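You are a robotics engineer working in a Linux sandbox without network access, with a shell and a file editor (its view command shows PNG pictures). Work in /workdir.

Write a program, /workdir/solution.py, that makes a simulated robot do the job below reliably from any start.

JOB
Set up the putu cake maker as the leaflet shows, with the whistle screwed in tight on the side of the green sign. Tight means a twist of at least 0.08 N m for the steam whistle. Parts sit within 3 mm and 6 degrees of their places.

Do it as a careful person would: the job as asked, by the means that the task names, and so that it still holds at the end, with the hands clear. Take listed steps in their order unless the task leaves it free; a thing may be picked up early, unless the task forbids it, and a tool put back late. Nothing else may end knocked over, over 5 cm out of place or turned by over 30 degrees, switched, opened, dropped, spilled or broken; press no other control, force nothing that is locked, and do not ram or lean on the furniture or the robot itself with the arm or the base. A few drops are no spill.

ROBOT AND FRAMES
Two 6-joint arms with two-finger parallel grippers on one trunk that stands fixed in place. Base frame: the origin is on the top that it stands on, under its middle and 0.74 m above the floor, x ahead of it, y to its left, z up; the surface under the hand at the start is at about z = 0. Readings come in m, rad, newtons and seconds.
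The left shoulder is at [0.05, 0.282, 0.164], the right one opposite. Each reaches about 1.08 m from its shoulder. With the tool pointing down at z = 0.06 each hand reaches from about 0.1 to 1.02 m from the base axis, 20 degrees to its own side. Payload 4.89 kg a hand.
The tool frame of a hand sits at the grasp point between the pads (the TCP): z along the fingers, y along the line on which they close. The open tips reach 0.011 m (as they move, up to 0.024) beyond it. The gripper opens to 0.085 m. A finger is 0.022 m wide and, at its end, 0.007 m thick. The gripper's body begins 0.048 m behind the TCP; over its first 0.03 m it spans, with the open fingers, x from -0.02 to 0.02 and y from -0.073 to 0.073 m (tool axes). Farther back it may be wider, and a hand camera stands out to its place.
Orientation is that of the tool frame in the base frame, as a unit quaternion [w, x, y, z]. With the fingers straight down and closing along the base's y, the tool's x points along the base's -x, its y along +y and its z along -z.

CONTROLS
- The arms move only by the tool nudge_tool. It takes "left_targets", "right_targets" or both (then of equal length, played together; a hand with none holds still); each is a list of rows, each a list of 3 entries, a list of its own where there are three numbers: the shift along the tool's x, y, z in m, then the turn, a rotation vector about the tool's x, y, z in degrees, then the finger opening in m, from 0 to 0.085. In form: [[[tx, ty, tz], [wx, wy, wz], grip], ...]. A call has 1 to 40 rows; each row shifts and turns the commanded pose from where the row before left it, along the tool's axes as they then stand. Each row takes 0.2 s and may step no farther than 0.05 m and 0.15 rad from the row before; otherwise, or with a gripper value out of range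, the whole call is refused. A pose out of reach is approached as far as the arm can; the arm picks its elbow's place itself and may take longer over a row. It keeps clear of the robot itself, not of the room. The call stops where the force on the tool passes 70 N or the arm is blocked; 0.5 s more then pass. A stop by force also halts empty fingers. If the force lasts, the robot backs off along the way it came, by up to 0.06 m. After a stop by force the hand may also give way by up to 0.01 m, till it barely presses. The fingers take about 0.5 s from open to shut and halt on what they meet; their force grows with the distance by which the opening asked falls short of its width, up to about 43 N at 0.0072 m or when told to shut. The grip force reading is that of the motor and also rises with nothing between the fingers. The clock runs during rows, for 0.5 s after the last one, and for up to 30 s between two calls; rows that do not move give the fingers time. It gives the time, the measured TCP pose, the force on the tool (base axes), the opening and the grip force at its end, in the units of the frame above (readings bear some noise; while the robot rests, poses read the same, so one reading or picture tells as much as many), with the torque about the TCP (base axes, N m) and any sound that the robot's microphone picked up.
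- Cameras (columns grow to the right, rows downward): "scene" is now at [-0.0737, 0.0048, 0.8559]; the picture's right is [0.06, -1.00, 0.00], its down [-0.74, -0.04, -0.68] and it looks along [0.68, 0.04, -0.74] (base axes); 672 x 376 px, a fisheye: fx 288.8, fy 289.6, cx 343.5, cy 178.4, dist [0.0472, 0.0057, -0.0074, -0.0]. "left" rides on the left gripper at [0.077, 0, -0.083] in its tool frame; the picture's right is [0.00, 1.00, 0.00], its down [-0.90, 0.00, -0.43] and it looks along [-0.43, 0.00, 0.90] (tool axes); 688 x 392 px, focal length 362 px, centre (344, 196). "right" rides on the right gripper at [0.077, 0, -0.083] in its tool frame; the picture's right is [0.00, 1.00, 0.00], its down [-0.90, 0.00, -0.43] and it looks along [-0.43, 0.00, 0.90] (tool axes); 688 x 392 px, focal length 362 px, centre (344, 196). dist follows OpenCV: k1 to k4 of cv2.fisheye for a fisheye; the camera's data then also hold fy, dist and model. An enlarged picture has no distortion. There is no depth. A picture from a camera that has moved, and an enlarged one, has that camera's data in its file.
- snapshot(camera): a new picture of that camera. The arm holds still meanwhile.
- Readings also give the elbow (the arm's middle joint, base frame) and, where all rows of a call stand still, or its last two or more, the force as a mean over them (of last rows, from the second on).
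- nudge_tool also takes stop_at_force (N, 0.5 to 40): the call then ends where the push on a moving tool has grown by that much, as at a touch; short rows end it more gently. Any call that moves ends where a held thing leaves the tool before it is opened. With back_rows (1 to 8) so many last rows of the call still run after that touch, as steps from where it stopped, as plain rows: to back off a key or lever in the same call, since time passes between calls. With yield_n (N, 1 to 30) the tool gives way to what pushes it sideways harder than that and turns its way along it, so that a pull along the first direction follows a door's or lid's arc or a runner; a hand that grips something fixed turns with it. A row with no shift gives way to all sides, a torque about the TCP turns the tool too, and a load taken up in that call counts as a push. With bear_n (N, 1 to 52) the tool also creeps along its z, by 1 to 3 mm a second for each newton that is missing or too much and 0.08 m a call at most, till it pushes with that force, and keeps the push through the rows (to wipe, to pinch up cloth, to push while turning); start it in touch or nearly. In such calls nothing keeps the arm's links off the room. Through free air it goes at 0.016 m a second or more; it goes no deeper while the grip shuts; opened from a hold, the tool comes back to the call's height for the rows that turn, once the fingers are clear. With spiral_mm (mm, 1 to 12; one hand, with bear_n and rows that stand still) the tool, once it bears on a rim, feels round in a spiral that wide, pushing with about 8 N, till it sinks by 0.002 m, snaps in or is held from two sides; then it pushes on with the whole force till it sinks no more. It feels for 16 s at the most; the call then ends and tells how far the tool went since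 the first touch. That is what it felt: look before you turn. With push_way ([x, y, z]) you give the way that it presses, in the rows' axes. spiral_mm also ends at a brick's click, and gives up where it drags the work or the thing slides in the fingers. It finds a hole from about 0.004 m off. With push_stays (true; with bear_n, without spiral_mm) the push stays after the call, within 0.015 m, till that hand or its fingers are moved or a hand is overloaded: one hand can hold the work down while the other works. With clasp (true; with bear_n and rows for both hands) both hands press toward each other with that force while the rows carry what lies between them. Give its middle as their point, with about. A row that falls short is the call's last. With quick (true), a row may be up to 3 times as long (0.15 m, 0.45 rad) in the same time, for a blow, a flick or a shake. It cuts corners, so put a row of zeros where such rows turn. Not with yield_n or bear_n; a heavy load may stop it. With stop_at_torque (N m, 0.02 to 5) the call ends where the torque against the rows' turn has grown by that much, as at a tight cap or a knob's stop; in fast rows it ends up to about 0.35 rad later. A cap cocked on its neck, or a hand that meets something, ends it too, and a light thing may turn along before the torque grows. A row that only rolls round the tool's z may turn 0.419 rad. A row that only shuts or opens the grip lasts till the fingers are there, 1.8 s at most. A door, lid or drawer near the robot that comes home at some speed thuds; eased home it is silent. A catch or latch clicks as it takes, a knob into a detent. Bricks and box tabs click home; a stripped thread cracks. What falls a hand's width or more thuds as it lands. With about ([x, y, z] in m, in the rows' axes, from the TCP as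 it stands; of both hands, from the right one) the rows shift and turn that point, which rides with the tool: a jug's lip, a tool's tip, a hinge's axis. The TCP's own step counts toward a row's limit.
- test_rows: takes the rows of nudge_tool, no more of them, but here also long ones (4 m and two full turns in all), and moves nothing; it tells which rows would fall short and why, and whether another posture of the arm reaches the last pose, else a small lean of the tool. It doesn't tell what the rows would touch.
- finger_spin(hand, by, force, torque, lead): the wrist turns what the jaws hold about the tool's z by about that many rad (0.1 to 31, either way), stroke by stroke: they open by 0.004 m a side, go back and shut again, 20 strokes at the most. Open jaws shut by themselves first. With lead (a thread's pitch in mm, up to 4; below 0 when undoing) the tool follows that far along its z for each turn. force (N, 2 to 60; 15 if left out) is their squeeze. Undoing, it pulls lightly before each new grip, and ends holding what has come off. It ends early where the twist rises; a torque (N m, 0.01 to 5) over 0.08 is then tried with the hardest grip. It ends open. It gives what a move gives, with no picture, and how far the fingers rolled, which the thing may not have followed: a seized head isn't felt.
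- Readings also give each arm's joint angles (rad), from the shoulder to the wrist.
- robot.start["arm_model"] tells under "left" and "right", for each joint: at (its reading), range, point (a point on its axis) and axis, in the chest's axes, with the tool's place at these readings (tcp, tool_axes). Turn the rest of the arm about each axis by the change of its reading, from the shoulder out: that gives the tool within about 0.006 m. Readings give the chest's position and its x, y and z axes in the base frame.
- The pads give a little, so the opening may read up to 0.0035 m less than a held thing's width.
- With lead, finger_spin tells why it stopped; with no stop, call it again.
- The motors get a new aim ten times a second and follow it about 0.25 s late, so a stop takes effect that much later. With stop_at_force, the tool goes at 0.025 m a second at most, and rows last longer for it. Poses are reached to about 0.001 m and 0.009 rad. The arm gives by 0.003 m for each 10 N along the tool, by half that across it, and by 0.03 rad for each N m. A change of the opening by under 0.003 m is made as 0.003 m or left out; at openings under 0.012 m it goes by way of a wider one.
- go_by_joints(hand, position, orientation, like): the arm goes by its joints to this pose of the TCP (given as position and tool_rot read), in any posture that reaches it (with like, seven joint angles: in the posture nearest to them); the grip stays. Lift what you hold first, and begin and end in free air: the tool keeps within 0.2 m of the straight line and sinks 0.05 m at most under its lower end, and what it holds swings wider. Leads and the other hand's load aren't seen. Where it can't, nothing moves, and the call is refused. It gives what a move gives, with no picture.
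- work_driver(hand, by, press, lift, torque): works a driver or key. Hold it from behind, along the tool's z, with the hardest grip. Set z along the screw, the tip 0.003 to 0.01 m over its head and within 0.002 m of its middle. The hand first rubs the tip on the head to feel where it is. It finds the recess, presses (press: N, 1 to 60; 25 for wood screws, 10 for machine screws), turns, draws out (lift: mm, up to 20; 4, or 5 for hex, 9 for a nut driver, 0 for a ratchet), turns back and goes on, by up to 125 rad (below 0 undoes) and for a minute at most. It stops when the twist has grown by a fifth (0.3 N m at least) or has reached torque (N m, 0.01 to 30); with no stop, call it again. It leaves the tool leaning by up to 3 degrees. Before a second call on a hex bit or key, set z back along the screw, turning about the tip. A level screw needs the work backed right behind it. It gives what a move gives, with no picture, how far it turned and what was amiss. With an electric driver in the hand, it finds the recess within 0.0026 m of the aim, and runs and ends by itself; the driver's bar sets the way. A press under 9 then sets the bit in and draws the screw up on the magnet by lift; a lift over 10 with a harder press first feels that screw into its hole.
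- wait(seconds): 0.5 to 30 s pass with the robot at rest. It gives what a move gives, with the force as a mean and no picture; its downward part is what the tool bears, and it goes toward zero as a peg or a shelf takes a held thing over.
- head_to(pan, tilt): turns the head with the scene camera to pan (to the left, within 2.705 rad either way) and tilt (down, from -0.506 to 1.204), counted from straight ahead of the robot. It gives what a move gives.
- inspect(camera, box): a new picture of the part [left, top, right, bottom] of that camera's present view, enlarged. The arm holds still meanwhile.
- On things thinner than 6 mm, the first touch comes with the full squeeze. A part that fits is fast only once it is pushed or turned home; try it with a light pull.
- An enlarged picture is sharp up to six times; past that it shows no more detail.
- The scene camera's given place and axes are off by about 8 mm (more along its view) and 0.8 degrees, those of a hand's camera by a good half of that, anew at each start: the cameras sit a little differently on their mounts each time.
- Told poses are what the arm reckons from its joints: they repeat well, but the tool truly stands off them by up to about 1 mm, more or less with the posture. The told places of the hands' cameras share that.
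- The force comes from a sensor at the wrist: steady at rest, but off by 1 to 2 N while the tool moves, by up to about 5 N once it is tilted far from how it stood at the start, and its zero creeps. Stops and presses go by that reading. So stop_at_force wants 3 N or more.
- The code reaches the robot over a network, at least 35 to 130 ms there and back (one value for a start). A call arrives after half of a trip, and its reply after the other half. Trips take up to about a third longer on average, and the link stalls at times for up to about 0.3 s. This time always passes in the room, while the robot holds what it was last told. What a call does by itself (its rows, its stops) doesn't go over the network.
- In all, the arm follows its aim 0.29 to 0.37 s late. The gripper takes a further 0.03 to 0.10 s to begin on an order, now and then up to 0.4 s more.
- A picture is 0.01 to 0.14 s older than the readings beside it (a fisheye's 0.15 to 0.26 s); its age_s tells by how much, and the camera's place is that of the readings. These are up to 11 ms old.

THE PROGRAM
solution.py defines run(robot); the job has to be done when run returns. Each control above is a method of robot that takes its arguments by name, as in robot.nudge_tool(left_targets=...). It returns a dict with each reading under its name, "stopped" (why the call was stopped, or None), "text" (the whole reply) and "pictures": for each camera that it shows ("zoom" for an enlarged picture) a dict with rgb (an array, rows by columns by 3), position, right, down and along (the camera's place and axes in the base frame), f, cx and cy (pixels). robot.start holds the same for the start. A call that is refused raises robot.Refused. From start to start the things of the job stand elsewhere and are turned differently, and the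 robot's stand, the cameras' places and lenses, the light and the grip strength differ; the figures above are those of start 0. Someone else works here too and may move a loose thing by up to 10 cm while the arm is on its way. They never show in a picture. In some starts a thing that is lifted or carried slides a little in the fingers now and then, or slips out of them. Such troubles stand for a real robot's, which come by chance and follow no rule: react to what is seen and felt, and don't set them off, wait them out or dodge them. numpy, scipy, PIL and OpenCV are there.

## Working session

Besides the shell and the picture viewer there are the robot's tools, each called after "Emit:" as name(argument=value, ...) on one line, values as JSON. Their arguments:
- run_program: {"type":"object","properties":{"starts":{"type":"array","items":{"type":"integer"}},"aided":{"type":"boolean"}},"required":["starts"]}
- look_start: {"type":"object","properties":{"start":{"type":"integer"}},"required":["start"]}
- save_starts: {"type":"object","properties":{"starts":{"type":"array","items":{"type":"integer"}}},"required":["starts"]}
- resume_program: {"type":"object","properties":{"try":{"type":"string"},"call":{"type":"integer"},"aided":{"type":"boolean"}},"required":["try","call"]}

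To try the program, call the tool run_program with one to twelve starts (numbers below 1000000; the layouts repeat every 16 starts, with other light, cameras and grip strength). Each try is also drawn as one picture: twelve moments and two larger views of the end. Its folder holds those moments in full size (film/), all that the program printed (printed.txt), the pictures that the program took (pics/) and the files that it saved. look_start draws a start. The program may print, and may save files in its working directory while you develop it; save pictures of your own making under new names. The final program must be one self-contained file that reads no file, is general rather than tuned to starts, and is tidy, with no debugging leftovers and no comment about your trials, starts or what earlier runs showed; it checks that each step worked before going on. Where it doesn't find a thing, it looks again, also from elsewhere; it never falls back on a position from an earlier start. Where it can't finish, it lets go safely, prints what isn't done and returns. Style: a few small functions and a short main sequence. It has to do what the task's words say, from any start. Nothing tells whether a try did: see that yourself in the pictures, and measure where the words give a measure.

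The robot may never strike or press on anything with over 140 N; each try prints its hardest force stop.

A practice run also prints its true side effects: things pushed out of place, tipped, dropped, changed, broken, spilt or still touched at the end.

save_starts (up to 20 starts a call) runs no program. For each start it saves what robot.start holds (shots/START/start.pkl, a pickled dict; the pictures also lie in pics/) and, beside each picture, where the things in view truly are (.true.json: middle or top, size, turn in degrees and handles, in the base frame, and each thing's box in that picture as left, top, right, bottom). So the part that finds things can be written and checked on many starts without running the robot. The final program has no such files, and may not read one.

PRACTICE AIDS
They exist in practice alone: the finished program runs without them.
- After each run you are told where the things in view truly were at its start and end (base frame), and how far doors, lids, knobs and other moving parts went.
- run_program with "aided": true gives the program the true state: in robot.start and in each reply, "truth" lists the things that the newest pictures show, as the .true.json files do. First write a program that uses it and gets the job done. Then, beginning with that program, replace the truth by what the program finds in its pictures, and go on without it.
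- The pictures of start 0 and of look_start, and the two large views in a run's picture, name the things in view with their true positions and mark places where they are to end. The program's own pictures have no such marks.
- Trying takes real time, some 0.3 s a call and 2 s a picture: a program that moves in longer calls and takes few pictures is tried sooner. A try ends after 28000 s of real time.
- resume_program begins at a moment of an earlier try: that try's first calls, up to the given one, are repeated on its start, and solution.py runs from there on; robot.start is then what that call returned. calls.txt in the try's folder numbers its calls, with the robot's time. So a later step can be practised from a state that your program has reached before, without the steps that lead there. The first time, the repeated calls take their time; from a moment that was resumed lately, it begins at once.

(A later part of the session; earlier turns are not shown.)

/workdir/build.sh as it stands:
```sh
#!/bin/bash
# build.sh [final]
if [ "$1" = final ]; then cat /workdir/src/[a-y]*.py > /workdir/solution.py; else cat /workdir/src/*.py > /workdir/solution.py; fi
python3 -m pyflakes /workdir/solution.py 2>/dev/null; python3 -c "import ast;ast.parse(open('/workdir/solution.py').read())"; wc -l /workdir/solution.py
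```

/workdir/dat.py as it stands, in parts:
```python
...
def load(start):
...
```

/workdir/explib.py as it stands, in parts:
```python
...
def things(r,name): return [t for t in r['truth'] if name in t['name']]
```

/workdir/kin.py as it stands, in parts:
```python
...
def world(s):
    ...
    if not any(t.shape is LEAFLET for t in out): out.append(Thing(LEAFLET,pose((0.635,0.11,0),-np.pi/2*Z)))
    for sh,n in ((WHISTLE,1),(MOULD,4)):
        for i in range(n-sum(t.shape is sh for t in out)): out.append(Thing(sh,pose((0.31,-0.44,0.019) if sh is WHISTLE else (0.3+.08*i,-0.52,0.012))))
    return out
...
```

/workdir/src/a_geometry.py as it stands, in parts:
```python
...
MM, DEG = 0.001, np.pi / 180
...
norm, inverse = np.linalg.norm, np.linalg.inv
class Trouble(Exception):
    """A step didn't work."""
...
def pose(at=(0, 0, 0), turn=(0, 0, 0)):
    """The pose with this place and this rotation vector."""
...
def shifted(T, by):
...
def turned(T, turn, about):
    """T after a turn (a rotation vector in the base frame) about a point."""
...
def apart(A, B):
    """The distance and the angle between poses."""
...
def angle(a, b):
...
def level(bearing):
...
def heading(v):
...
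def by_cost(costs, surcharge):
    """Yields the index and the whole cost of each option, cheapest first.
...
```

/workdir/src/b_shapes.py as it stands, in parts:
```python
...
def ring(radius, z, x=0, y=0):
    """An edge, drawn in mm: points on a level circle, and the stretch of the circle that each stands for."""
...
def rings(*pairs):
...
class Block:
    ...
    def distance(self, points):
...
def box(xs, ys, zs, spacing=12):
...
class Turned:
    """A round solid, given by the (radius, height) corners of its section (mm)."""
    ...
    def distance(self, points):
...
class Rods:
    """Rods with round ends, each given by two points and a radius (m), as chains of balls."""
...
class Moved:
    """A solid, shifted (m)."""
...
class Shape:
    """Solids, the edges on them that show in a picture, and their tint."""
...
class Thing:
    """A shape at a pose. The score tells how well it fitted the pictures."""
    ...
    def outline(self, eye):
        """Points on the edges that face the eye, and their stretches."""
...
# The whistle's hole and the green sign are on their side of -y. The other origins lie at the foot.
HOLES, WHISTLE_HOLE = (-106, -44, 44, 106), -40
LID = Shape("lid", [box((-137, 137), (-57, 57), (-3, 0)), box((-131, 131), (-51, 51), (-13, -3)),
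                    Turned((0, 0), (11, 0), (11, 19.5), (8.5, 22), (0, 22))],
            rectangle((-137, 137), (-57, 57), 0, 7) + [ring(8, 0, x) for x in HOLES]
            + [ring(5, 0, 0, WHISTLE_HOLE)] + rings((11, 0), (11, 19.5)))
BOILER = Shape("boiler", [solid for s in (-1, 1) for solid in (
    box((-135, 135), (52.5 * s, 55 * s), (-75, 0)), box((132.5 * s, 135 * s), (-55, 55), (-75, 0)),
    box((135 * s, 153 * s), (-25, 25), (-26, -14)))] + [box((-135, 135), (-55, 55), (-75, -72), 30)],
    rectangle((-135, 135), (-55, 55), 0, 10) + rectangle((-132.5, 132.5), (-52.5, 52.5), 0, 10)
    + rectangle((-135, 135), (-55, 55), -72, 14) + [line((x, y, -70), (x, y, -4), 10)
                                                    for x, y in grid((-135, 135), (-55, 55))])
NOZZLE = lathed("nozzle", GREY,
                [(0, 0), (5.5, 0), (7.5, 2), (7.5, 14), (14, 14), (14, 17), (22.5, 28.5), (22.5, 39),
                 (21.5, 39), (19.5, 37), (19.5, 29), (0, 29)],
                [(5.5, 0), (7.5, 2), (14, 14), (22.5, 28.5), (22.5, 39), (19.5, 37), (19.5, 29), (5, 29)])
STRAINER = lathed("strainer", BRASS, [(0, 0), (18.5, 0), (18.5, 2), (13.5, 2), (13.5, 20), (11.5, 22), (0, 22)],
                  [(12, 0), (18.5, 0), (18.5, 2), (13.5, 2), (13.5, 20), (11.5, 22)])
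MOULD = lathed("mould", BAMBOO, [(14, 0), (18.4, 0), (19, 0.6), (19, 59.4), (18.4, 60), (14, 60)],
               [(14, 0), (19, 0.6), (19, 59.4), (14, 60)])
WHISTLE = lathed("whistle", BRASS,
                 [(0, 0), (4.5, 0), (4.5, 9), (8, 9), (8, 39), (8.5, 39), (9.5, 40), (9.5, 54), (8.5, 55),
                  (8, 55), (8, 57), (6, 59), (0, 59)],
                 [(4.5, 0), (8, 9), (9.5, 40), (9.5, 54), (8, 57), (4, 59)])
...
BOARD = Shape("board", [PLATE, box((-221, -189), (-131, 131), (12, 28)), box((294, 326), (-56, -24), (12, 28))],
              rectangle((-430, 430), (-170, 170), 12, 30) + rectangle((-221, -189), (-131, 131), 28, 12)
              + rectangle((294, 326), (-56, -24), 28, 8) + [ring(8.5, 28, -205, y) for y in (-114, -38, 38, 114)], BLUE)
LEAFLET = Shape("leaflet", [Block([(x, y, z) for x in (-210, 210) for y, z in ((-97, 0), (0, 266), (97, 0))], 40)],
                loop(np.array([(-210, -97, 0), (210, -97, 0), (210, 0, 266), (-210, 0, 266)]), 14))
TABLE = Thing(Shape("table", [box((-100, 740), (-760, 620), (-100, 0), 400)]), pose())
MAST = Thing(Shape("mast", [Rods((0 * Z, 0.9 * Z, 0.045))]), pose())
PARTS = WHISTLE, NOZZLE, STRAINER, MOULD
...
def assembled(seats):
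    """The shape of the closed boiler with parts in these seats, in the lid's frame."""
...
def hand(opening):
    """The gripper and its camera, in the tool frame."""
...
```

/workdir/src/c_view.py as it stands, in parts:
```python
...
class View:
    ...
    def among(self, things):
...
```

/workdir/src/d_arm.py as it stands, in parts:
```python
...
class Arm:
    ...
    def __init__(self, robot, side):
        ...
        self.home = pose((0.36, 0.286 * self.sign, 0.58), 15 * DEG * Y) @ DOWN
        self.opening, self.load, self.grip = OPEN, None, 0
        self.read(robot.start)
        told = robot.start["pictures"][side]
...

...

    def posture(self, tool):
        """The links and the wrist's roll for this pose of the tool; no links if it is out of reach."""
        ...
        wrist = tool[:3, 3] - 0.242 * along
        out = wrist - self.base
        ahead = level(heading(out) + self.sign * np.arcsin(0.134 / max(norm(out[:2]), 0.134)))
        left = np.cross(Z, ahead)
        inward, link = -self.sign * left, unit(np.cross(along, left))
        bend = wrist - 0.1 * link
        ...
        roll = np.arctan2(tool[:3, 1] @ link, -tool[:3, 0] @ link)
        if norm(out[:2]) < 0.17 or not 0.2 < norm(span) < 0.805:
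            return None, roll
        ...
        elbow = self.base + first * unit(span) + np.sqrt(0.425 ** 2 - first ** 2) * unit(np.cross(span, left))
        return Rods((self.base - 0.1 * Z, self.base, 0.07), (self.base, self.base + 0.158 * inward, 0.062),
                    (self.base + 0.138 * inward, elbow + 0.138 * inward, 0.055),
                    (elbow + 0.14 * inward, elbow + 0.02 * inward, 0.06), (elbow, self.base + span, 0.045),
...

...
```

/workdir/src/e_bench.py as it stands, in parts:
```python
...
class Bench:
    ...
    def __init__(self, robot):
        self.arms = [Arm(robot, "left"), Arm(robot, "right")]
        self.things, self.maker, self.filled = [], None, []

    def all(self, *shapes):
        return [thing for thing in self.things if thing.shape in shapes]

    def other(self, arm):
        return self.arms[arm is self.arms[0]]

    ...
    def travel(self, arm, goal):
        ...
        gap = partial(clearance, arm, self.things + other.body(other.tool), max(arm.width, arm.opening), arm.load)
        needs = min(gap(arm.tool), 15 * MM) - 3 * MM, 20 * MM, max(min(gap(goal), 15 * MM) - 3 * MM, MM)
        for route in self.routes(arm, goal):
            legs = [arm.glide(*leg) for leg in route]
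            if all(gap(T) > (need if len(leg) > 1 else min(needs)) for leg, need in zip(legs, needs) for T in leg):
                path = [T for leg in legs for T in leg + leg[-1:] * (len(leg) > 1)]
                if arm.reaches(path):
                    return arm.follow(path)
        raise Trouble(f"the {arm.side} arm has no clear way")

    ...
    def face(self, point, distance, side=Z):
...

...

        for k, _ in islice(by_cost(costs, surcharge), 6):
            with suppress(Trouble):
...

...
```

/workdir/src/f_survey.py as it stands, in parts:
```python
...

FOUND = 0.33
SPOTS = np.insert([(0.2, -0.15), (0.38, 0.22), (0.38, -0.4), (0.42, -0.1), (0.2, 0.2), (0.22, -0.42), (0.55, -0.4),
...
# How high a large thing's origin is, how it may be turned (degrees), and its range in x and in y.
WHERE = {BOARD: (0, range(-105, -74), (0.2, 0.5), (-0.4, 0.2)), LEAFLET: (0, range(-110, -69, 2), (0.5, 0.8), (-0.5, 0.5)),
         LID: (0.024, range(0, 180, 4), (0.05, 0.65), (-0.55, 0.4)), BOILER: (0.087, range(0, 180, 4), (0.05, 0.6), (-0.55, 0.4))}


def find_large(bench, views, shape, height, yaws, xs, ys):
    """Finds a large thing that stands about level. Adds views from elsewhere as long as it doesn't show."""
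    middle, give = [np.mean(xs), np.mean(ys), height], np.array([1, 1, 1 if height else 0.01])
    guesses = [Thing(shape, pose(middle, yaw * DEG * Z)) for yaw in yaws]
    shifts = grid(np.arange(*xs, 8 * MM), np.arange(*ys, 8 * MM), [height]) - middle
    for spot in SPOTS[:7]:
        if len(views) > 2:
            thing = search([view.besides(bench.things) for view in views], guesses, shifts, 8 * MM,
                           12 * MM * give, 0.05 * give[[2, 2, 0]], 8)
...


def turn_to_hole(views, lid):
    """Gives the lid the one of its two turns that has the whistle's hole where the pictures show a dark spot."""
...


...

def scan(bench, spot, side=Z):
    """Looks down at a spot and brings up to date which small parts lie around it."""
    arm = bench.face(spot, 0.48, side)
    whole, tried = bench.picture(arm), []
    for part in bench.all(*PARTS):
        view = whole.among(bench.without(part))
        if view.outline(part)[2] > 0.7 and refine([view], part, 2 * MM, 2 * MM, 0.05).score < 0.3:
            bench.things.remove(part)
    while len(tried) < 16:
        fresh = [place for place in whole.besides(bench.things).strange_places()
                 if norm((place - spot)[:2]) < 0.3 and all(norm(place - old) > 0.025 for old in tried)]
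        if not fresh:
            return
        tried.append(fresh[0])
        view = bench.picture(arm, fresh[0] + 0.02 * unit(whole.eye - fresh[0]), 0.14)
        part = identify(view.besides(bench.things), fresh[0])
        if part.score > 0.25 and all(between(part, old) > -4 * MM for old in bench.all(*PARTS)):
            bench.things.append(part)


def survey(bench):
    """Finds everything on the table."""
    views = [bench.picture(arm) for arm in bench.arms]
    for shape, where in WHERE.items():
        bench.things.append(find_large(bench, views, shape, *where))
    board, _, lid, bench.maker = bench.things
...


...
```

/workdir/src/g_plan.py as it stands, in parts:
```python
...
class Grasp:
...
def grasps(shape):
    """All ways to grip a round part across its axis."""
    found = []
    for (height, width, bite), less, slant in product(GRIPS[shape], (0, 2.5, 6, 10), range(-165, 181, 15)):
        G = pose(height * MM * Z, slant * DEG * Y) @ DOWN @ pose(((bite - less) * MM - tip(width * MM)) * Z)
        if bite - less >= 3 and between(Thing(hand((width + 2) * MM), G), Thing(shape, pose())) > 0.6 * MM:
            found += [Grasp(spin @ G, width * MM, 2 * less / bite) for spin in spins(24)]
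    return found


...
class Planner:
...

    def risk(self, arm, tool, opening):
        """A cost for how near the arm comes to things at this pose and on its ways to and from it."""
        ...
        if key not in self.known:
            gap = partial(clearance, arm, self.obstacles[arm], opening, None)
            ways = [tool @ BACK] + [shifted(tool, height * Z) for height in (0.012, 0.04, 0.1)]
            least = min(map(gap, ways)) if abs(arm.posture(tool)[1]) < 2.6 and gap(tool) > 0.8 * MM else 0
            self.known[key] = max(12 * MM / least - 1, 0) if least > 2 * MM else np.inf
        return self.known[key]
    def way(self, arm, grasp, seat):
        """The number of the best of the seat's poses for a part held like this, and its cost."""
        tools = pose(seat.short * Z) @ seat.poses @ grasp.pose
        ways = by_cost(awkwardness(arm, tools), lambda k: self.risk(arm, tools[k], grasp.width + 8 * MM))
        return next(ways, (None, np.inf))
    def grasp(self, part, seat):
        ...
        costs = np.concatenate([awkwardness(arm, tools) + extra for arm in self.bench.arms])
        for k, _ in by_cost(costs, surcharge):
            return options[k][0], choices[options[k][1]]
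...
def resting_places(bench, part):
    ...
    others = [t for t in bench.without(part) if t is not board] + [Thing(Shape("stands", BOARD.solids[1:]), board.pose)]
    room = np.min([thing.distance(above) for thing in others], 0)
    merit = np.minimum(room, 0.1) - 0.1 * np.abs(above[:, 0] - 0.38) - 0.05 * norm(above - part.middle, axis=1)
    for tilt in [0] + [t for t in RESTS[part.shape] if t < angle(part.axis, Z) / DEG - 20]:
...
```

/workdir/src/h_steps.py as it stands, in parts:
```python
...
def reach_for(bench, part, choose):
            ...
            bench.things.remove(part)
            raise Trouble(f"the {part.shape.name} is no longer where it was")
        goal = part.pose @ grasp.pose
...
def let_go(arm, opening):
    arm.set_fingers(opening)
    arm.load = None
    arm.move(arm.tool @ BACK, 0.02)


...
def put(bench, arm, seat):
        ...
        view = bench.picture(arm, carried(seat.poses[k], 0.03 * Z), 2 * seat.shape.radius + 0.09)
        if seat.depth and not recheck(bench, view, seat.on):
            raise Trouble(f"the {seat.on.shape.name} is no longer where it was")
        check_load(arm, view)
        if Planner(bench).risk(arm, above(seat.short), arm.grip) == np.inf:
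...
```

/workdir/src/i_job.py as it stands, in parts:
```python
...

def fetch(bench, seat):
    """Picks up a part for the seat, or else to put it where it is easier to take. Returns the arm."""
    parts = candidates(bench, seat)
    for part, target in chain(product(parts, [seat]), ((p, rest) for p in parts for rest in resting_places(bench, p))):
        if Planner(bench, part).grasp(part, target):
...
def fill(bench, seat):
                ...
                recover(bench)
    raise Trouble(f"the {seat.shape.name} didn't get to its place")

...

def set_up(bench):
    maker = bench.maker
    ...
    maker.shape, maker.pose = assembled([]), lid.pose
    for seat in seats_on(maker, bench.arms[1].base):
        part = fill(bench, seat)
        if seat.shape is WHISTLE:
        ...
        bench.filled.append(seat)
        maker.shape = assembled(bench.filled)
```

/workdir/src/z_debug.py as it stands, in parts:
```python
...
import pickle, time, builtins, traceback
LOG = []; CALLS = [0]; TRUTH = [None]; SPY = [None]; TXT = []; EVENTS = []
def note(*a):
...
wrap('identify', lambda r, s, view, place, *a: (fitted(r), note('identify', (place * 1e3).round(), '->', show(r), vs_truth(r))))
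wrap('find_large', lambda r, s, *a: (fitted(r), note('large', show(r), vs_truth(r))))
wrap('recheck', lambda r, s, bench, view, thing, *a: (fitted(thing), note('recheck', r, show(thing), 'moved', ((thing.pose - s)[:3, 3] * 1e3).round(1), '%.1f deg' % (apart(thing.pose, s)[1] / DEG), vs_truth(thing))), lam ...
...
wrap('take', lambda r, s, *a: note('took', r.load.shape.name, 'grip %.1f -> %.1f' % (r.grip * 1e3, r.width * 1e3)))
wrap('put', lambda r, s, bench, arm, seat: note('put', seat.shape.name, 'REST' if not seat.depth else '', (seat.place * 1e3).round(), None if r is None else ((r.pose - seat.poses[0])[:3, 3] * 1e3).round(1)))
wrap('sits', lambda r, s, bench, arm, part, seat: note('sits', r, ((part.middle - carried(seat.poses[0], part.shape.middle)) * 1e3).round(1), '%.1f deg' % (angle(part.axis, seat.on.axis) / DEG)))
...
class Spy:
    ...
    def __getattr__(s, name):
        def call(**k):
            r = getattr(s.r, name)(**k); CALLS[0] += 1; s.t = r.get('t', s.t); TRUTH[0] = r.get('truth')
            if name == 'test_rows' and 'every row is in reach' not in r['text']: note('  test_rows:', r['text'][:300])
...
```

View /workdir/v/a.png

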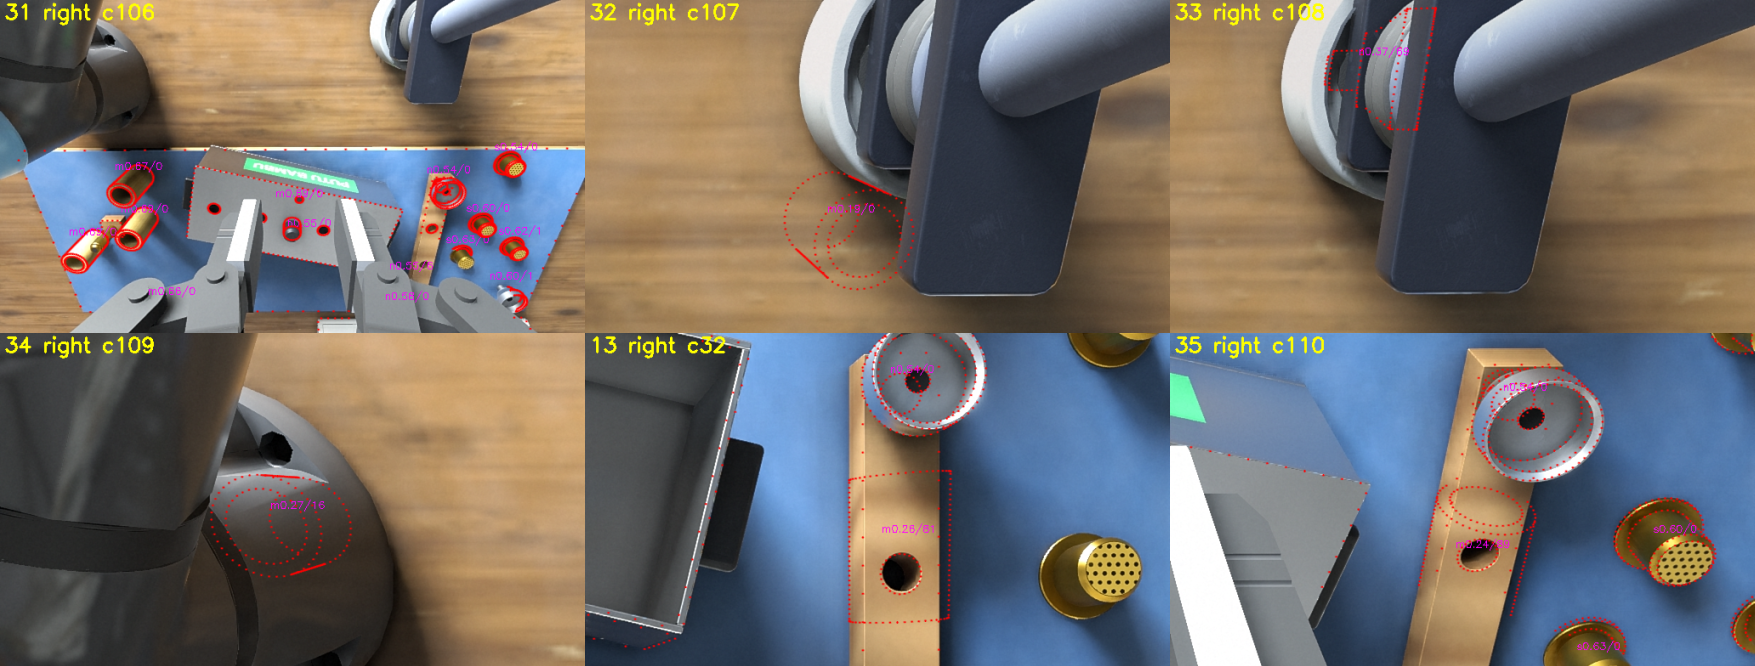

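```bash
cd /workdir && cat > ed.py <<'E'
def sub(f,*pairs):
    p='/workdir/src/'+f+'.py' if '/' not in f else f; s=open(p).read()
    for a,b in zip(pairs[::2],pairs[1::2]):
        assert s.count(a)==1,(f,s.count(a),a[:70])
        s=s.replace(a,b)
    open(p,'w').write(s)
E
python3 - <<'E'
from ed import sub
sub('b_shapes','''HOLES, WHISTLE_HOLE = (-106, -44, 44, 106), -40''','''HOLES, WHISTLE_HOLE, KNOB = (-106, -44, 44, 106), -40, 4''',
'''                    Turned((0, 0), (11, 0), (11, 19.5), (8.5, 22), (0, 22))],''','''                    Moved(Turned((0, 0), (11, 0), (11, 19), (8, 22), (0, 22)), KNOB * MM * Y)],''',
'''            + [ring(5, 0, 0, WHISTLE_HOLE)] + rings((11, 0), (11, 19.5)))''','''            + [ring(5, 0, 0, WHISTLE_HOLE), ring(11, 0, 0, KNOB), ring(11, 19, 0, KNOB)])''',
'''MAST = Thing(Shape("mast", [Rods((0 * Z, 0.9 * Z, 0.045))]), pose())''','''MAST = Thing(Shape("mast", [Rods((0 * Z, 0.9 * Z, 0.04)), box((-50, 85), (-35, 35), (0, 110), 30)]), pose())''')
sub('d_arm','''        self.opening, self.load, self.grip = OPEN, None, 0
''','''        self.opening, self.load, self.grip, self.limit = OPEN, None, 0, np.pi
''',
'''    def posture(self, tool):''','''    def swing(self, wrist):
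        """How far outward the arm swings at its base to bring the wrist here."""
        out = wrist - self.base
        return self.sign * heading(out) + np.arcsin(0.134 / max(norm(out[:2]), 0.134))

    def free_swing(self, thing):
        """How far outward the arm can swing before its shoulder meets the thing."""
        return next((swing - 2 * DEG for swing in np.arange(-60, 180, 2) * DEG
                     if thing.distance(self.base + 0.158 * level(self.sign * (swing - np.pi / 2))) < 0.066), np.pi)

    def posture(self, tool):''',
'''        out = wrist - self.base
        ahead = level(heading(out) + self.sign * np.arcsin(0.134 / max(norm(out[:2]), 0.134)))
        left = np.cross(Z, ahead)
''','''        left = level(self.sign * self.swing(wrist) + np.pi / 2)
''',
'''        if norm(out[:2]) < 0.17 or not 0.2 < norm(span) < 0.805:''','''        if norm((wrist - self.base)[:2]) < 0.17 or not 0.2 < norm(span) < 0.805 or self.swing(wrist) > self.limit:''',
'''(self.base, self.base + 0.158 * inward, 0.062)''','''(self.base, self.base + 0.158 * inward, 0.056)''',
'''(self.base + 0.138 * inward, elbow + 0.138 * inward, 0.055)''','''(self.base + 0.138 * inward, elbow + 0.138 * inward, 0.055)''')
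sub('e_bench','''        needs = min(gap(arm.tool), 15 * MM) - 3 * MM, 20 * MM, max(min(gap(goal), 15 * MM) - 3 * MM, MM)
        for route in self.routes(arm, goal):
            legs = [arm.glide(*leg) for leg in route]
            if all(gap(T) > (need if len(leg) > 1 else min(needs)) for leg, need in zip(legs, needs) for T in leg):
                path = [T for leg in legs for T in leg + leg[-1:] * (len(leg) > 1)]
                if arm.reaches(path):
                    return arm.follow(path)
''','''        ends = (arm.tool, min(gap(arm.tool), 15 * MM) - 3 * MM), (goal, max(min(gap(goal), 15 * MM) - 3 * MM, MM))

        def clear(tool):
            """Near its ends, the route may come as close to things as they do."""
            return gap(tool) > min(20 * MM, *(need + 0.15 * norm((tool - end)[:2, 3]) for end, need in ends))

        for route in self.routes(arm, goal):
            legs = [arm.glide(*leg) for leg in route]
            path = [T for leg in legs for T in leg + leg[-1:] * (len(leg) > 1)]
            if all(map(clear, path)) and arm.reaches(path):
                return arm.follow(path)
''')
sub('f_survey','FOUND = 0.33','FOUND = 0.37',
'''    whole, tried = bench.picture(arm), []
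    for part in bench.all(*PARTS):
        view = whole.among(bench.without(part))
        if view.outline(part)[2] > 0.7 and refine([view], part, 2 * MM, 2 * MM, 0.05).score < 0.3:
            bench.things.remove(part)
    while len(tried) < 16:
        fresh = [place for place in whole.besides(bench.things).strange_places()
                 if norm((place - spot)[:2]) < 0.3 and all(norm(place - old) > 0.025 for old in tried)]
''','''    whole, tried = bench.picture(arm), []
    feet = np.array([arm.base for arm in bench.arms] + [MAST.middle])

    def within(place, reach):
        return norm((place - spot)[:2]) < reach and norm((place - feet)[:, :2], axis=1).min() > 0.105

    for part in bench.all(*PARTS):
        view = whole.among(bench.without(part))
        if within(part.middle, 0.25) and view.outline(part)[2] > 0.7:
            if refine([view], part, 2 * MM, 2 * MM, 0.05).score < FOUND:
                if not recheck(bench, bench.picture(arm, part.middle, 0.14), part):
                    bench.things.remove(part)
    while len(tried) < 16:
        fresh = [place for place in whole.besides(bench.things).strange_places()
                 if within(place, 0.3) and all(norm(place - old) > 0.025 for old in tried)]
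''',
'''        if part.score > 0.25 and all(''','''        if part.score > FOUND and within(part.middle, 0.35) and all(''')
sub('g_plan','''    found = []
    for (height''','''    found, axis = [], pose(KNOB * MM * Y * (shape is LID))
    for (height''',
'''between(Thing(hand((width + 2) * MM), G), Thing(shape, pose())) > 0.6 * MM:
            found += [Grasp(spin @ G,''','''between(Thing(hand((width + 2) * MM), axis @ G), Thing(shape, pose())) > 0.6 * MM:
            found += [Grasp(axis @ spin @ G,''',
'''    def risk(self, arm, tool, opening):''','''    def risk(self, arm, tool, opening, load=None):''',
'''            gap = partial(clearance, arm, self.obstacles[arm], opening, None)
            ways = [tool @ BACK] + [shifted(tool, height * Z) for height in (0.012, 0.04, 0.1)]
            least = min(map(gap, ways)) if abs(arm.posture(tool)[1]) < 2.6 and gap(tool) > 0.8 * MM else 0
''','''            gap = partial(clearance, arm, self.obstacles[arm], opening)
            ways = [(None, tool @ BACK)] + [(load if z > 0.03 else None, shifted(tool, z * Z)) for z in (0.012, 0.04, 0.1)]
            fits = abs(arm.posture(tool)[1]) < 2.6 and gap(None, tool) > 0.8 * MM
            least = min(gap(*way) for way in ways) if fits else 0
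''',
'''        tools = pose(seat.short * Z) @ seat.poses @ grasp.pose
        ways = by_cost(awkwardness(arm, tools), lambda k: self.risk(arm, tools[k], grasp.width + 8 * MM))''',
'''        tools, load = pose(seat.short * Z) @ seat.poses @ grasp.pose, Thing(seat.shape, inverse(grasp.pose))
        ways = by_cost(awkwardness(arm, tools), lambda k: self.risk(arm, tools[k], grasp.width + 8 * MM, load))''',
'''    merit = np.minimum(room, 0.1) - 0.1 * np.abs(above[:, 0] - 0.38) - 0.05 * norm(above - part.middle, axis=1)''',
'''    merit = np.minimum(room, 0.09) - 0.15 * norm(above - [0.4, -0.08, 0.05], axis=1)''')
sub('h_steps','''        if seat.depth and not recheck(bench, view, seat.on):
            raise Trouble(f"the {seat.on.shape.name} is no longer where it was")
''','''        expected = seat.on.pose
        if seat.depth and not recheck(bench, view, seat.on):
            raise Trouble(f"the {seat.on.shape.name} is no longer where it was")
        if seat.shape is LID and apart(seat.on.pose, expected)[0] < 4 * MM:  # The lid hides most of the boiler.
            seat.on.pose = expected
''')
sub('i_job','''def set_up(bench):''','''def make_room(bench, seats):
    """The maker will bar the way of a shoulder that is close to it. Brings over the parts that lie beyond."""
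    for arm in bench.arms:
        limit, last = (arm.free_swing(Thing(assembled(some), bench.maker.pose)) for some in (seats[:-1], seats))
        arm.home = turned(arm.home, arm.sign * min(last - 8 * DEG, 0) * Z, arm.base)
        for _ in range(8):
            beyond = [part for part in bench.all(NOZZLE, STRAINER, MOULD) if arm.swing(part.middle) > limit - 5 * DEG]
            if beyond:
                set_down(bench, take(bench, beyond[0], next(resting_places(bench, beyond[0]))))


def set_up(bench):''',
'''    for seat in seats_on(maker, bench.arms[1].base):
''','''    seats = seats_on(maker, bench.arms[1].base)
    make_room(bench, seats)
    for seat in seats:
''',
'''        maker.shape = assembled(bench.filled)
''','''        maker.shape = assembled(bench.filled)
        for arm in bench.arms:
            arm.limit = arm.free_swing(maker)
''')
sub('/workdir/kin.py',"for sh,n in ((WHISTLE,1),(MOULD,4)):","for sh,n in ((WHISTLE,1),(MOULD,4),(NOZZLE,4),(STRAINER,4)):",
"else (0.3+.08*i,-0.52,0.012))","else (0.3+.08*i,-0.52 if sh is MOULD else 0.33,0.012))")
E
./build.sh; (OMP_NUM_THREADS=1 nohup python3 kin.py 4 5 7 8 9 > k0.txt 2>&1 & OMP_NUM_THREADS=1 nohup python3 kin.py 14 10 12 13 >k1.txt 2>&1 &) ; sleep 1
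```

```text
1389 /workdir/solution.py
```

Emit:
run_program(starts=[5], aided=true)

```text
start 5: the program ran to its end; ended at 1171 s after 648 calls; force stops 0; side effects: none; picture: runs/019_start5/film.png
truly, at the start (base frame, m): putu boiler middle [0.241, -0.15, 0.05], turned -104.0 degrees; boiler lid middle [0.43, -0.13, 0.03], turned -90.0 degrees; steam nozzle middle [0.22, 0.075, 0.034], turned -90.0 degrees; brass strainer middle [0.187, 0.172, 0.023], turned 151.0 degrees; steam nozzle middle [0.441, 0.234, 0.032], turned 88.0 degrees; brass strainer middle [0.296, 0.16, 0.023], turned -90.0 degrees; putu bamboo mould middle [0.282, -0.39, 0.042], turned 147.0 degrees; steam nozzle middle [0.415, 0.05, 0.033], turned 97.0 degrees; brass strainer middle [0.346, 0.227, 0.023], turned 98.0 degrees; putu bamboo mould middle [0.327, -0.484, 0.042], turned 83.0 degrees; steam nozzle middle [0.494, 0.054, 0.032], turned 54.0 degrees; brass strainer middle [0.364, 0.143, 0.023], turned -112.0 degrees; putu bamboo mould middle [0.466, -0.383, 0.042], turned 75.0 degrees; steam whistle middle [0.295, -0.44, 0.049], turned -90.0 degrees; putu cake maker leaflet middle [0.635, 0.11, 0.133], turned -90.0 degrees
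truly, at the end (base frame, m): putu boiler middle [0.241, -0.15, 0.05], turned -104.0 degrees; boiler lid middle [0.383, -0.203, 0.03], turned -91.0 degrees; steam nozzle middle [0.22, 0.075, 0.034], turned -90.0 degrees; brass strainer middle [0.187, 0.172, 0.023], turned 151.0 degrees; putu bamboo mould middle [0.207, -0.383, 0.042], turned 137.0 degrees; steam nozzle middle [0.441, 0.234, 0.032], turned 88.0 degrees; brass strainer middle [0.296, 0.16, 0.023], turned -90.0 degrees; putu bamboo mould middle [0.282, -0.39, 0.042], turned 147.0 degrees; steam nozzle middle [0.415, 0.049, 0.032], turned 97.0 degrees; brass strainer middle [0.346, 0.227, 0.023], turned 98.0 degrees; putu bamboo mould middle [0.327, -0.484, 0.042], turned 83.0 degrees; steam nozzle middle [0.494, 0.054, 0.032], turned 54.0 degrees; brass strainer middle [0.364, 0.143, 0.023], turned -112.0 degrees; putu bamboo mould middle [0.466, -0.383, 0.042], turned 75.0 degrees; steam whistle middle [0.295, -0.44, 0.049], turned -90.0 degrees
c58 p22 the fingers missed the lid.; c77 p35 the lid is no longer where it was.; c174 p96 no lid is in sight.; c266 p152 no lid is in sight.; c362 p212 no lid is in sight.; c455 p269 no lid is in sight.; c548 p326 no lid is in sight.; c638 p380 no lid is in sight.; c646 p384 Not done: the lid didn't get to its place.
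real 2840 s, cpu 740 s, sim 1171 s, calls 648, pictures 385
```

```bash
cd /workdir; cut -c1-190 runs/019_start5/log.txt | sed -n '33,62p'; cat k0.txt k1.txt; python3 sl.py 019_start5 3 0.85 22 23 35 -t; sed -n 50,62p runs/019_start5/calls.txt | cut -c1-150
```

```text
c50 t106 p21     nozzle [416.   49.5  32.1] tilt 6 yaw -0.0 score 0.54
c50 t106 p21     strainer [345.5 227.5  23. ] tilt 1 yaw 0.0 score 0.60
c50 t106 p21     strainer [295.7 160.5  23.6] tilt 1 yaw -0.0 score 0.60
c50 t106 p21     strainer [186.9 172.2  24.1] tilt 1 yaw 0.0 score 0.52
c50 t106 p21     nozzle [440.3 234.9  30.4] tilt 2 yaw 0.0 score 0.62
c50 t106 p21     nozzle [493.7  55.1  31.3] tilt 1 yaw -0.0 score 0.58
c50 t106 p21 ======== fill lid
c53 t111 p22 recheck True lid [ 430.4 -129.8   29.6] tilt 0 yaw -90.1 score 0.79 moved [-0.3 -0.4 -0.2] 1.0 deg err [ 0.4  0.2 -0.4] (true tilt 0)
c55 t115 p22 reached right lean 0 grasp [-0.   4.  28.2] slant 0 w 0.022
c58 t120 p22 take raised the fingers missed the lid
c58 t120 p22 ## Trying again: the fingers missed the lid.
c64 t126 p24 identify [ 383. -310.   13.] -> nozzle [ 382.1 -308.5   14.4] tilt 178 yaw 180.0 score 0.28 err [ -32.9 -357.5  -17.6] (true tilt 8)
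c65 t126 p25 identify [ 386. -160.   26.] -> nozzle [ 383.6 -203.7   45.6] tilt 178 yaw -180.0 score 0.12 err [ -31.4 -252.7   13.6] (true tilt 8)
c66 t126 p26 identify [386. -97.  26.] -> nozzle [399.4 -95.1  41.5] tilt 65 yaw 90.1 score 0.30 err [ -15.6 -144.1    9.5] (true tilt 8)
c67 t126 p27 identify [ 385. -247.   26.] -> nozzle [ 376.6 -207.6   45.6] tilt 6 yaw 0.0 score 0.09 err [ -38.4 -256.6   13.6] (true tilt 8)
c68 t126 p28 identify [ 339. -200.   13.] -> nozzle [ 379.6 -201.7   32.3] tilt 3 yaw 0.0 score 0.07 err [ -35.4 -250.7    0.3] (true tilt 8)
c69 t126 p29 identify [ 329. -334.   13.] -> nozzle [ 345.3 -318.1   32.4] tilt 11 yaw -0.3 score 0.08 err [ -69.7 -367.1    0.4] (true tilt 8)
c70 t126 p30 identify [ 388. -196.   26.] -> nozzle [ 383.5 -203.8   46.1] tilt 176 yaw -180.0 score 0.12 err [ -31.5 -252.8   14.1] (true tilt 8)
c71 t126 p31 identify [333. -66.  13.] -> nozzle [369.8 -88.6  28.5] tilt 65 yaw 90.1 score 0.28 err [ -45.2 -137.6   -3.5] (true tilt 8)
c72 t126 p32 identify [436. -74.  26.] -> nozzle [399.3 -94.9  41.1] tilt 65 yaw 90.0 score 0.30 err [ -15.7 -143.9    9.1] (true tilt 8)
c73 t126 p33 identify [265.  76.  13.] -> mould [285.3  74.8  23.2] tilt 89 yaw -179.7 score 0.24 err [ 78.3 457.8 -18.8] (true tilt 0)
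c74 t126 p34 identify [ 438. -334.   13.] -> nozzle [ 417.7 -318.1   32.8] tilt 8 yaw 0.2 score 0.06 err [   2.7 -367.1    0.8] (true tilt 8)
c74 t126 p34 scanned [ 434. -130.    0.] mmmmnnnnssssw
c77 t159 p35 recheck False lid [ 430.4 -129.8   29.6] tilt 0 yaw -90.1 score 0.79 moved [0. 0. 0.] 0.0 deg err [47.4 73.2 -0.4] (true tilt 0)
c77 t159 p35 reach_for raised the lid is no longer where it was
c77 t159 p35 take raised the lid is no longer where it was
c77 t159 p35 ## Trying again: the lid is no longer where it was.
c83 t166 p37 identify [ 382. -250.   13.] -> nozzle [ 384.  -246.3   15. ] tilt 175 yaw 179.9 score 0.28 err [ -31.  -295.3  -17. ] (true tilt 8)
c84 t166 p38 identify [384. -96.  13.] -> nozzle [385.4 -97.4  27.5] tilt 173 yaw -180.0 score 0.21 err [ -29.6 -146.4   -4.5] (true tilt 8)
c85 t166 p39 identify [ 383. -160.   13.] -> nozzle [ 389.1 -195.6   32.3] tilt 9 yaw -0.0 score 0.07 err [ -25.9 -244.6    0.3] (true tilt 8)
4 lR(0/14)>15 mR(0/29) REST>29 mR(0/0) REST>0 mR(0/0) REST>0 mR(0/0) REST>0 mR(0/0) REST>0 mR(0/0) REST>0 mR(0/0) REST>0 mR(0/0) REST>0 wR(0/14)>10>4 nR(0/0)>4 nR(0/0)>4 nL(0/0)>4 [there is no way to grip a nozzle.] 
   FAILED: the nozzle didn't get to its place cpu 51 sim 274
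5 lR(0/0)>0 wR(0/14)>14>0 nL(0/0)>0 nR(5/5)>0 nR(0/0)>0 nL(0/0)>0 sL(0/0)>0 sL(0/0)>0 sR(0/0)>0 sL(0/0)>0 mR(0/14)>14 mR(0/0)>0 mR(0/14)>14 mR(0/14)>14 cpu 33 sim 339
7 lR(0/0)>0 wR(0/14)>14>0 nR(0/0)>0 nL(0/0)>0 nL(0/0)>0 nR(0/0)>0 sL(0/0)>0 sL(0/0)>0 sL(0/0)>0 [there is no way to grip a strainer.] 
   FAILED: the strainer didn't get to its place cpu 141 sim 237
8 lR(0/0)>0 wR(0/14)>14>0 nL(0/0)>0 nR(0/0)>0 nL(0/0)>0 nL(0/0)>0 sL(0/0)>0 sL(0/14) REST>14 sR(0/0)>0 sL(0/0)>0 sL(0/0)>0 mR(0/0)>0 mL(0/0)>0 mR(0/14)>14 mR(0/0)>0 cpu 27 sim 382
9 lR(0/0)>0 wR(0/14)>14>0 nL(0/0)>0 nL(0/0)>0 nL(0/14)>14 nL(0/0)>0 sR(0/0)>0 sL(0/0)>0 sL(0/0)>0 sL(0/0)>0 mR(0/0)>0 mR(0/0)>0 mL(0/14)>14 mR(0/14)>14 cpu 20 sim 358
14 lR(0/0)>4 mL(0/0) REST>0 mR(0/14) REST>14 mR(0/0) REST>0 mR(0/0) REST>0 wR(0/14)>11>4 nL(0/0)>4 nL(0/14)>12 nR(48/18)>27 nL(60/25)>43 sL(0/0)>4 sL(0/14) REST>14 sR(0/0)>3 sR(0/0)>4 sL(0/14) REST>14 sR(0/0)>4 mR(0/0)>4 mR(0/0)>4 mR(0/0)>3 mR(0/0)>4 cpu 102 sim 499
10 lR(0/0)>0 mR(0/14) REST>14 mR(0/0) REST>0 wR(0/14)>14>0 nR(0/0)>0 nR(5/5)>0 nR(0/0)>0 nL(0/0)>0 sL(0/0)>0 sR(0/0)>0 sL(0/0)>0 sL(0/0)>0 mR(0/0)>0 mR(0/0)>0 mR(0/0)>0 mR(0/0)>0 cpu 54 sim 372
12 lR(0/0)>0 wR(0/14)>14>0 nL(0/0)>0 nL(0/14)>14 nL(0/0)>0 nL(0/0)>0 sR(0/0)>0 sL(0/0)>0 sL(0/0)>0 sL(0/14) REST>14 sR(0/0)>0 mR(0/14)>14 mR(0/0)>0 mR(0/0)>0 mR(0/0)>0 cpu 36 sim 372
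13 lR(0/0)>0 wR(0/14)>14>0 nL(0/0)>0 nL(0/14)>14 nL(0/0)>0 nL(61/16)>45 sL(0/0)>0 sL(0/0)>0 sL(0/14) REST>14 sR(0/0)>0 sL(0/0)>0 mL(0/0)>0 mR(0/0)>0 mR(0/14)>14 mR(90/45)>44 cpu 60 sim 376
50 106.0 s snapshot
51 107.4 s test_rows
52 111.3 s nudge_tool
53 111.3 s inspect
54 112.6 s nudge_tool
55 115.3 s nudge_tool
56 116.6 s nudge_tool
57 117.9 s nudge_tool
58 119.8 s nudge_tool
59 121.3 s nudge_tool
60 122.8 s nudge_tool
61 122.9 s test_rows
62 125.6 s nudge_tool
```

View /workdir/v/a.png

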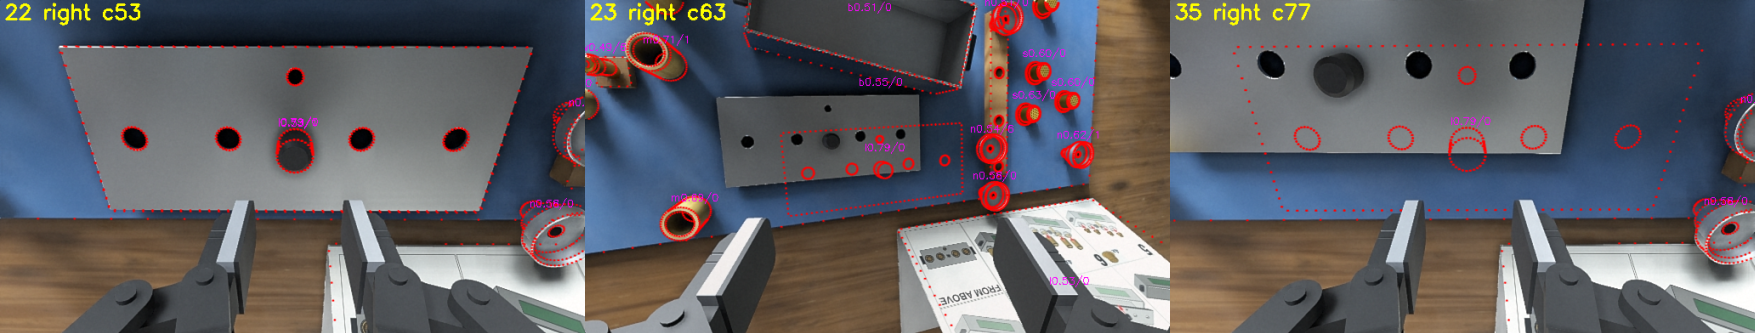

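```bash
cd /workdir && python3 - <<'E'
from ed import sub
sub('f_survey','''WHERE = {BOARD: (0, range(-105, -74), (0.2, 0.5), (-0.4, 0.2)), LEAFLET: (0, range(-110, -69, 2), (0.5, 0.8), (-0.5, 0.5)),
         LID: (0.024, range(0, 180, 4), (0.05, 0.65), (-0.55, 0.4)), BOILER: (0.087, range(0, 180, 4), (0.05, 0.6), (-0.55, 0.4))}
''','''WHERE = {BOARD: ([0], range(-105, -74), (0.2, 0.5), (-0.4, 0.2)),
         LEAFLET: ([0], range(-110, -69, 2), (0.5, 0.8), (-0.5, 0.5)),
         LID: ([0.024], range(0, 180, 4), (0.05, 0.65), (-0.55, 0.4)),
         BOILER: ([0.087], range(0, 180, 4), (0.05, 0.6), (-0.55, 0.4))}
''',
'''def find_large(bench, views, shape, height, yaws, xs, ys):''','''def find_large(bench, views, shape, heights, yaws, xs, ys):''',
'''    middle, give = [np.mean(xs), np.mean(ys), height], np.array([1, 1, 1 if height else 0.01])''','''    middle, give = [np.mean(xs), np.mean(ys), heights[0]], np.array([1, 1, 1 if heights[0] else 0.01])
    others = [thing for thing in bench.things if thing.shape is not shape]''',
'''np.arange(*ys, 8 * MM), [height]) - middle
    for spot in SPOTS[:7]:
        if len(views) > 2:
            thing = search([view.besides(bench.things) for view in views],''','''np.arange(*ys, 8 * MM), heights) - middle
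    for spot in SPOTS[:7]:
        if len(views) > 1:
            thing = search([view.besides(others) for view in views],''',
'''def turn_to_hole(views, lid):''','''def find_again(bench, view, thing):
    """Finds a large thing that has been moved or has fallen."""
    (x, y, z), yaw, views = thing.pose[:3, 3], heading(thing.pose[:3, 0]) / DEG, [view]
    heights, turn = ([0.024, 0.06, 0.097], 90) if thing.shape is LID else ([z], 24)
    thing.pose = find_large(bench, views, thing.shape, heights, yaw + np.arange(-turn, turn, 4),
                            (x - 0.14, x + 0.14), (y - 0.14, y + 0.14)).pose
    if thing.shape is LID:
        turn_to_hole(views, thing)


def turn_to_hole(views, lid):''',
'''    for part in bench.all(*PARTS):
        view = whole.among(bench.without(part))
        if within(part.middle, 0.25) and view.outline(part)[2] > 0.7:
            if refine([view], part, 2 * MM, 2 * MM, 0.05).score < FOUND:
                if not recheck(bench, bench.picture(arm, part.middle, 0.14), part):
                    bench.things.remove(part)
''','''    for thing in [bench.maker, *bench.all(LID, LEAFLET, *PARTS)]:
        view = whole.among(bench.without(thing))
        if within(thing.middle, 0.25 + 2 * thing.shape.radius) and view.outline(thing)[2] > 0.6:
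            fit = refine([view], thing, 2 * MM, 2 * MM, 0.05)
            if thing.shape in PARTS:
                if fit.score < FOUND and not recheck(bench, bench.picture(arm, thing.middle, 0.14), thing):
                    bench.things.remove(thing)
            elif fit.score < FOUND:
                find_again(bench, whole, thing)
                return scan(bench, spot, side)
''',
'''    views = [bench.picture(arm) for arm in bench.arms]
''','''    views = [bench.picture(arm) for arm in bench.arms]
    views.append(bench.picture(bench.face(SPOTS[0], 0.55)))
''')
sub('h_steps','''            bench.things.remove(part)
            raise Trouble(f"the {part.shape.name} is no longer''','''            raise Trouble(f"the {part.shape.name} is no longer''')
sub('g_plan','''    room = np.min([thing.distance(above) for thing in others], 0)
    merit = np.minimum(room, 0.09) - 0.15 * norm(above - [0.4, -0.08, 0.05], axis=1)''','''    room = np.min([thing.distance(above) + 0.03 * (thing.shape in PARTS) for thing in others], 0)
    merit = np.minimum(room, 0.085) - 0.2 * norm(above - [0.4, -0.05, 0.05], axis=1)''')
sub('z_debug','''            r = getattr(s.r, name)(**k);''','''            if len(EVENTS) > 9 or time.time() - T0 > 1700: raise RuntimeError('dev limit')
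            r = getattr(s.r, name)(**k);''','''LOG = []; CALLS''','''T0 = time.time(); LOG = []; CALLS''',
"wrap('find_large',","wrap('find_again', before=lambda bench, view, thing: note('find again', thing.shape.name))\nwrap('find_large',")
E
cat > t13.py <<'E'
from kin import *
for s,sh in ((7,STRAINER),(4,NOZZLE),(13,STRAINER)):
  W=world(s)
  for t in W:
    if t.shape is sh: print(s,(t.middle*1e3).round(),round(angle(t.axis,Z)/DEG),sorted((round(between(t,o)*1e3),o.shape.name) for o in W if o is not t)[:3])
E
python3 t13.py
```

```text
7 [240. 159.  23.] 0 [(0, 'board'), (40, 'boiler'), (40, 'leaflet')]
7 [338. 257.  23.] 0 [(0, 'board'), (40, 'boiler'), (40, 'leaflet')]
7 [402.  64.  23.] 0 [(-8, 'board'), (39, 'nozzle'), (40, 'boiler')]
7 [469. 273.  23.] 0 [(0, 'board'), (40, 'boiler'), (40, 'leaflet')]
4 [170.  71.  32.] 0 [(0, 'board'), (40, 'boiler'), (40, 'leaflet')]
4 [329. 227.  32.] 0 [(0, 'board'), (40, 'boiler'), (40, 'leaflet')]
4 [330. -30.  32.] 0 [(0, 'board'), (25, 'lid'), (40, 'boiler')]
4 [496.  57.  27.] 61 [(0, 'board'), (25, 'leaflet'), (40, 'boiler')]
13 [490. 267.  23.] 0 [(0, 'board'), (25, 'leaflet'), (34, 'nozzle')]
13 [375. 231.  23.] 0 [(0, 'board'), (40, 'boiler'), (40, 'leaflet')]
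13 [493. 185.  23.] 0 [(0, 'board'), (23, 'leaflet'), (40, 'boiler')]
13 [300. 330.  23.] 0 [(-2, 'nozzle'), (0, 'board'), (40, 'boiler')]
```

```bash
cd /workdir && python3 - <<'E'
from ed import sub
sub('f_survey','''    for thing in [bench.maker, *bench.all(LID, LEAFLET, *PARTS)]:
        view = whole.among(bench.without(thing))
        if within(thing.middle, 0.25 + 2 * thing.shape.radius) and view.outline(thing)[2] > 0.6:
            fit = refine([view], thing, 2 * MM, 2 * MM, 0.05)
            if thing.shape in PARTS:
                if fit.score < FOUND and not recheck(bench, bench.picture(arm, thing.middle, 0.14), thing):
                    bench.things.remove(thing)
            elif fit.score < FOUND:
                find_again(bench, whole, thing)
                return scan(bench, spot, side)
''','''    for part in bench.all(*PARTS):
        if within(part.middle, 0.25) and gone(bench, whole, part):
            if not recheck(bench, bench.picture(arm, part.middle, 0.14), part):
                bench.things.remove(part)
''',
'''def scan(bench''','''def gone(bench, view, thing):
    """Whether the view shows the thing's place without the thing."""
    view = view.among(bench.without(thing))
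    return view.outline(thing)[2] > 0.4 and refine([view], thing, 2 * MM, 2 * MM, 0.03).score < FOUND


def scan(bench''',
'''def survey(bench):''','''def look_again(bench, spot):
    """Brings up to date what is known of all things around a spot."""
    view = bench.picture(bench.face(spot, 0.48))
    for thing in [bench.maker, *bench.all(LID)]:
        if gone(bench, view, thing):
            find_again(bench, view, thing)
    scan(bench, spot)


def survey(bench):''')
sub('e_bench','''        self.things, self.maker, self.filled = [], None, []
''','''        self.things, self.maker, self.filled = [], None, []
        self.mishaps, self.dice = 0, np.random.default_rng(0)

    def varied(self, costs):
        """The costs, jumbled after mishaps so that the next try goes another way."""
        return costs + 0.4 * self.mishaps * self.dice.random(len(costs))
''','''islice(by_cost(costs, surcharge), 6)''','''islice(by_cost(self.varied(np.array(costs)), surcharge), 6)''')
sub('g_plan','''        for k, _ in by_cost(costs, surcharge):''','''        for k, _ in by_cost(self.bench.varied(costs), surcharge):''')
sub('i_job','''        arm.load = None
    arm.set_fingers(0 if arm.load else OPEN)
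    scan(bench, spot)''','''        bench.things += [Thing(LID, pose(spot + 0.024 * Z))] * (arm.load.shape is LID)
        arm.load = None
    arm.set_fingers(0 if arm.load else OPEN)
    look_again(bench, spot)''',
'''    for _ in range(8):
        try:
            arm = next((arm for arm in bench.arms if arm.load), None) or fetch(bench, seat)
''','''    for bench.mishaps in range(8):
        arm = next((arm for arm in bench.arms if arm.load), None)
        parts = [] if arm else candidates(bench, seat)
        try:
            arm = arm or fetch(bench, parts, seat)
''',
'''def fetch(bench, seat):''','''def fetch(bench, parts, seat):''',
'''    parts = candidates(bench, seat)
    for part, target''','''    for part, target''',
'''    if not seat''' if False else '''    raise Trouble(f"the {seat.shape.name} didn't get to its place")''','''    raise Trouble(f"the {seat.shape.name} didn't get to its place")''')
E
./build.sh
```

```text
1424 /workdir/solution.py
```

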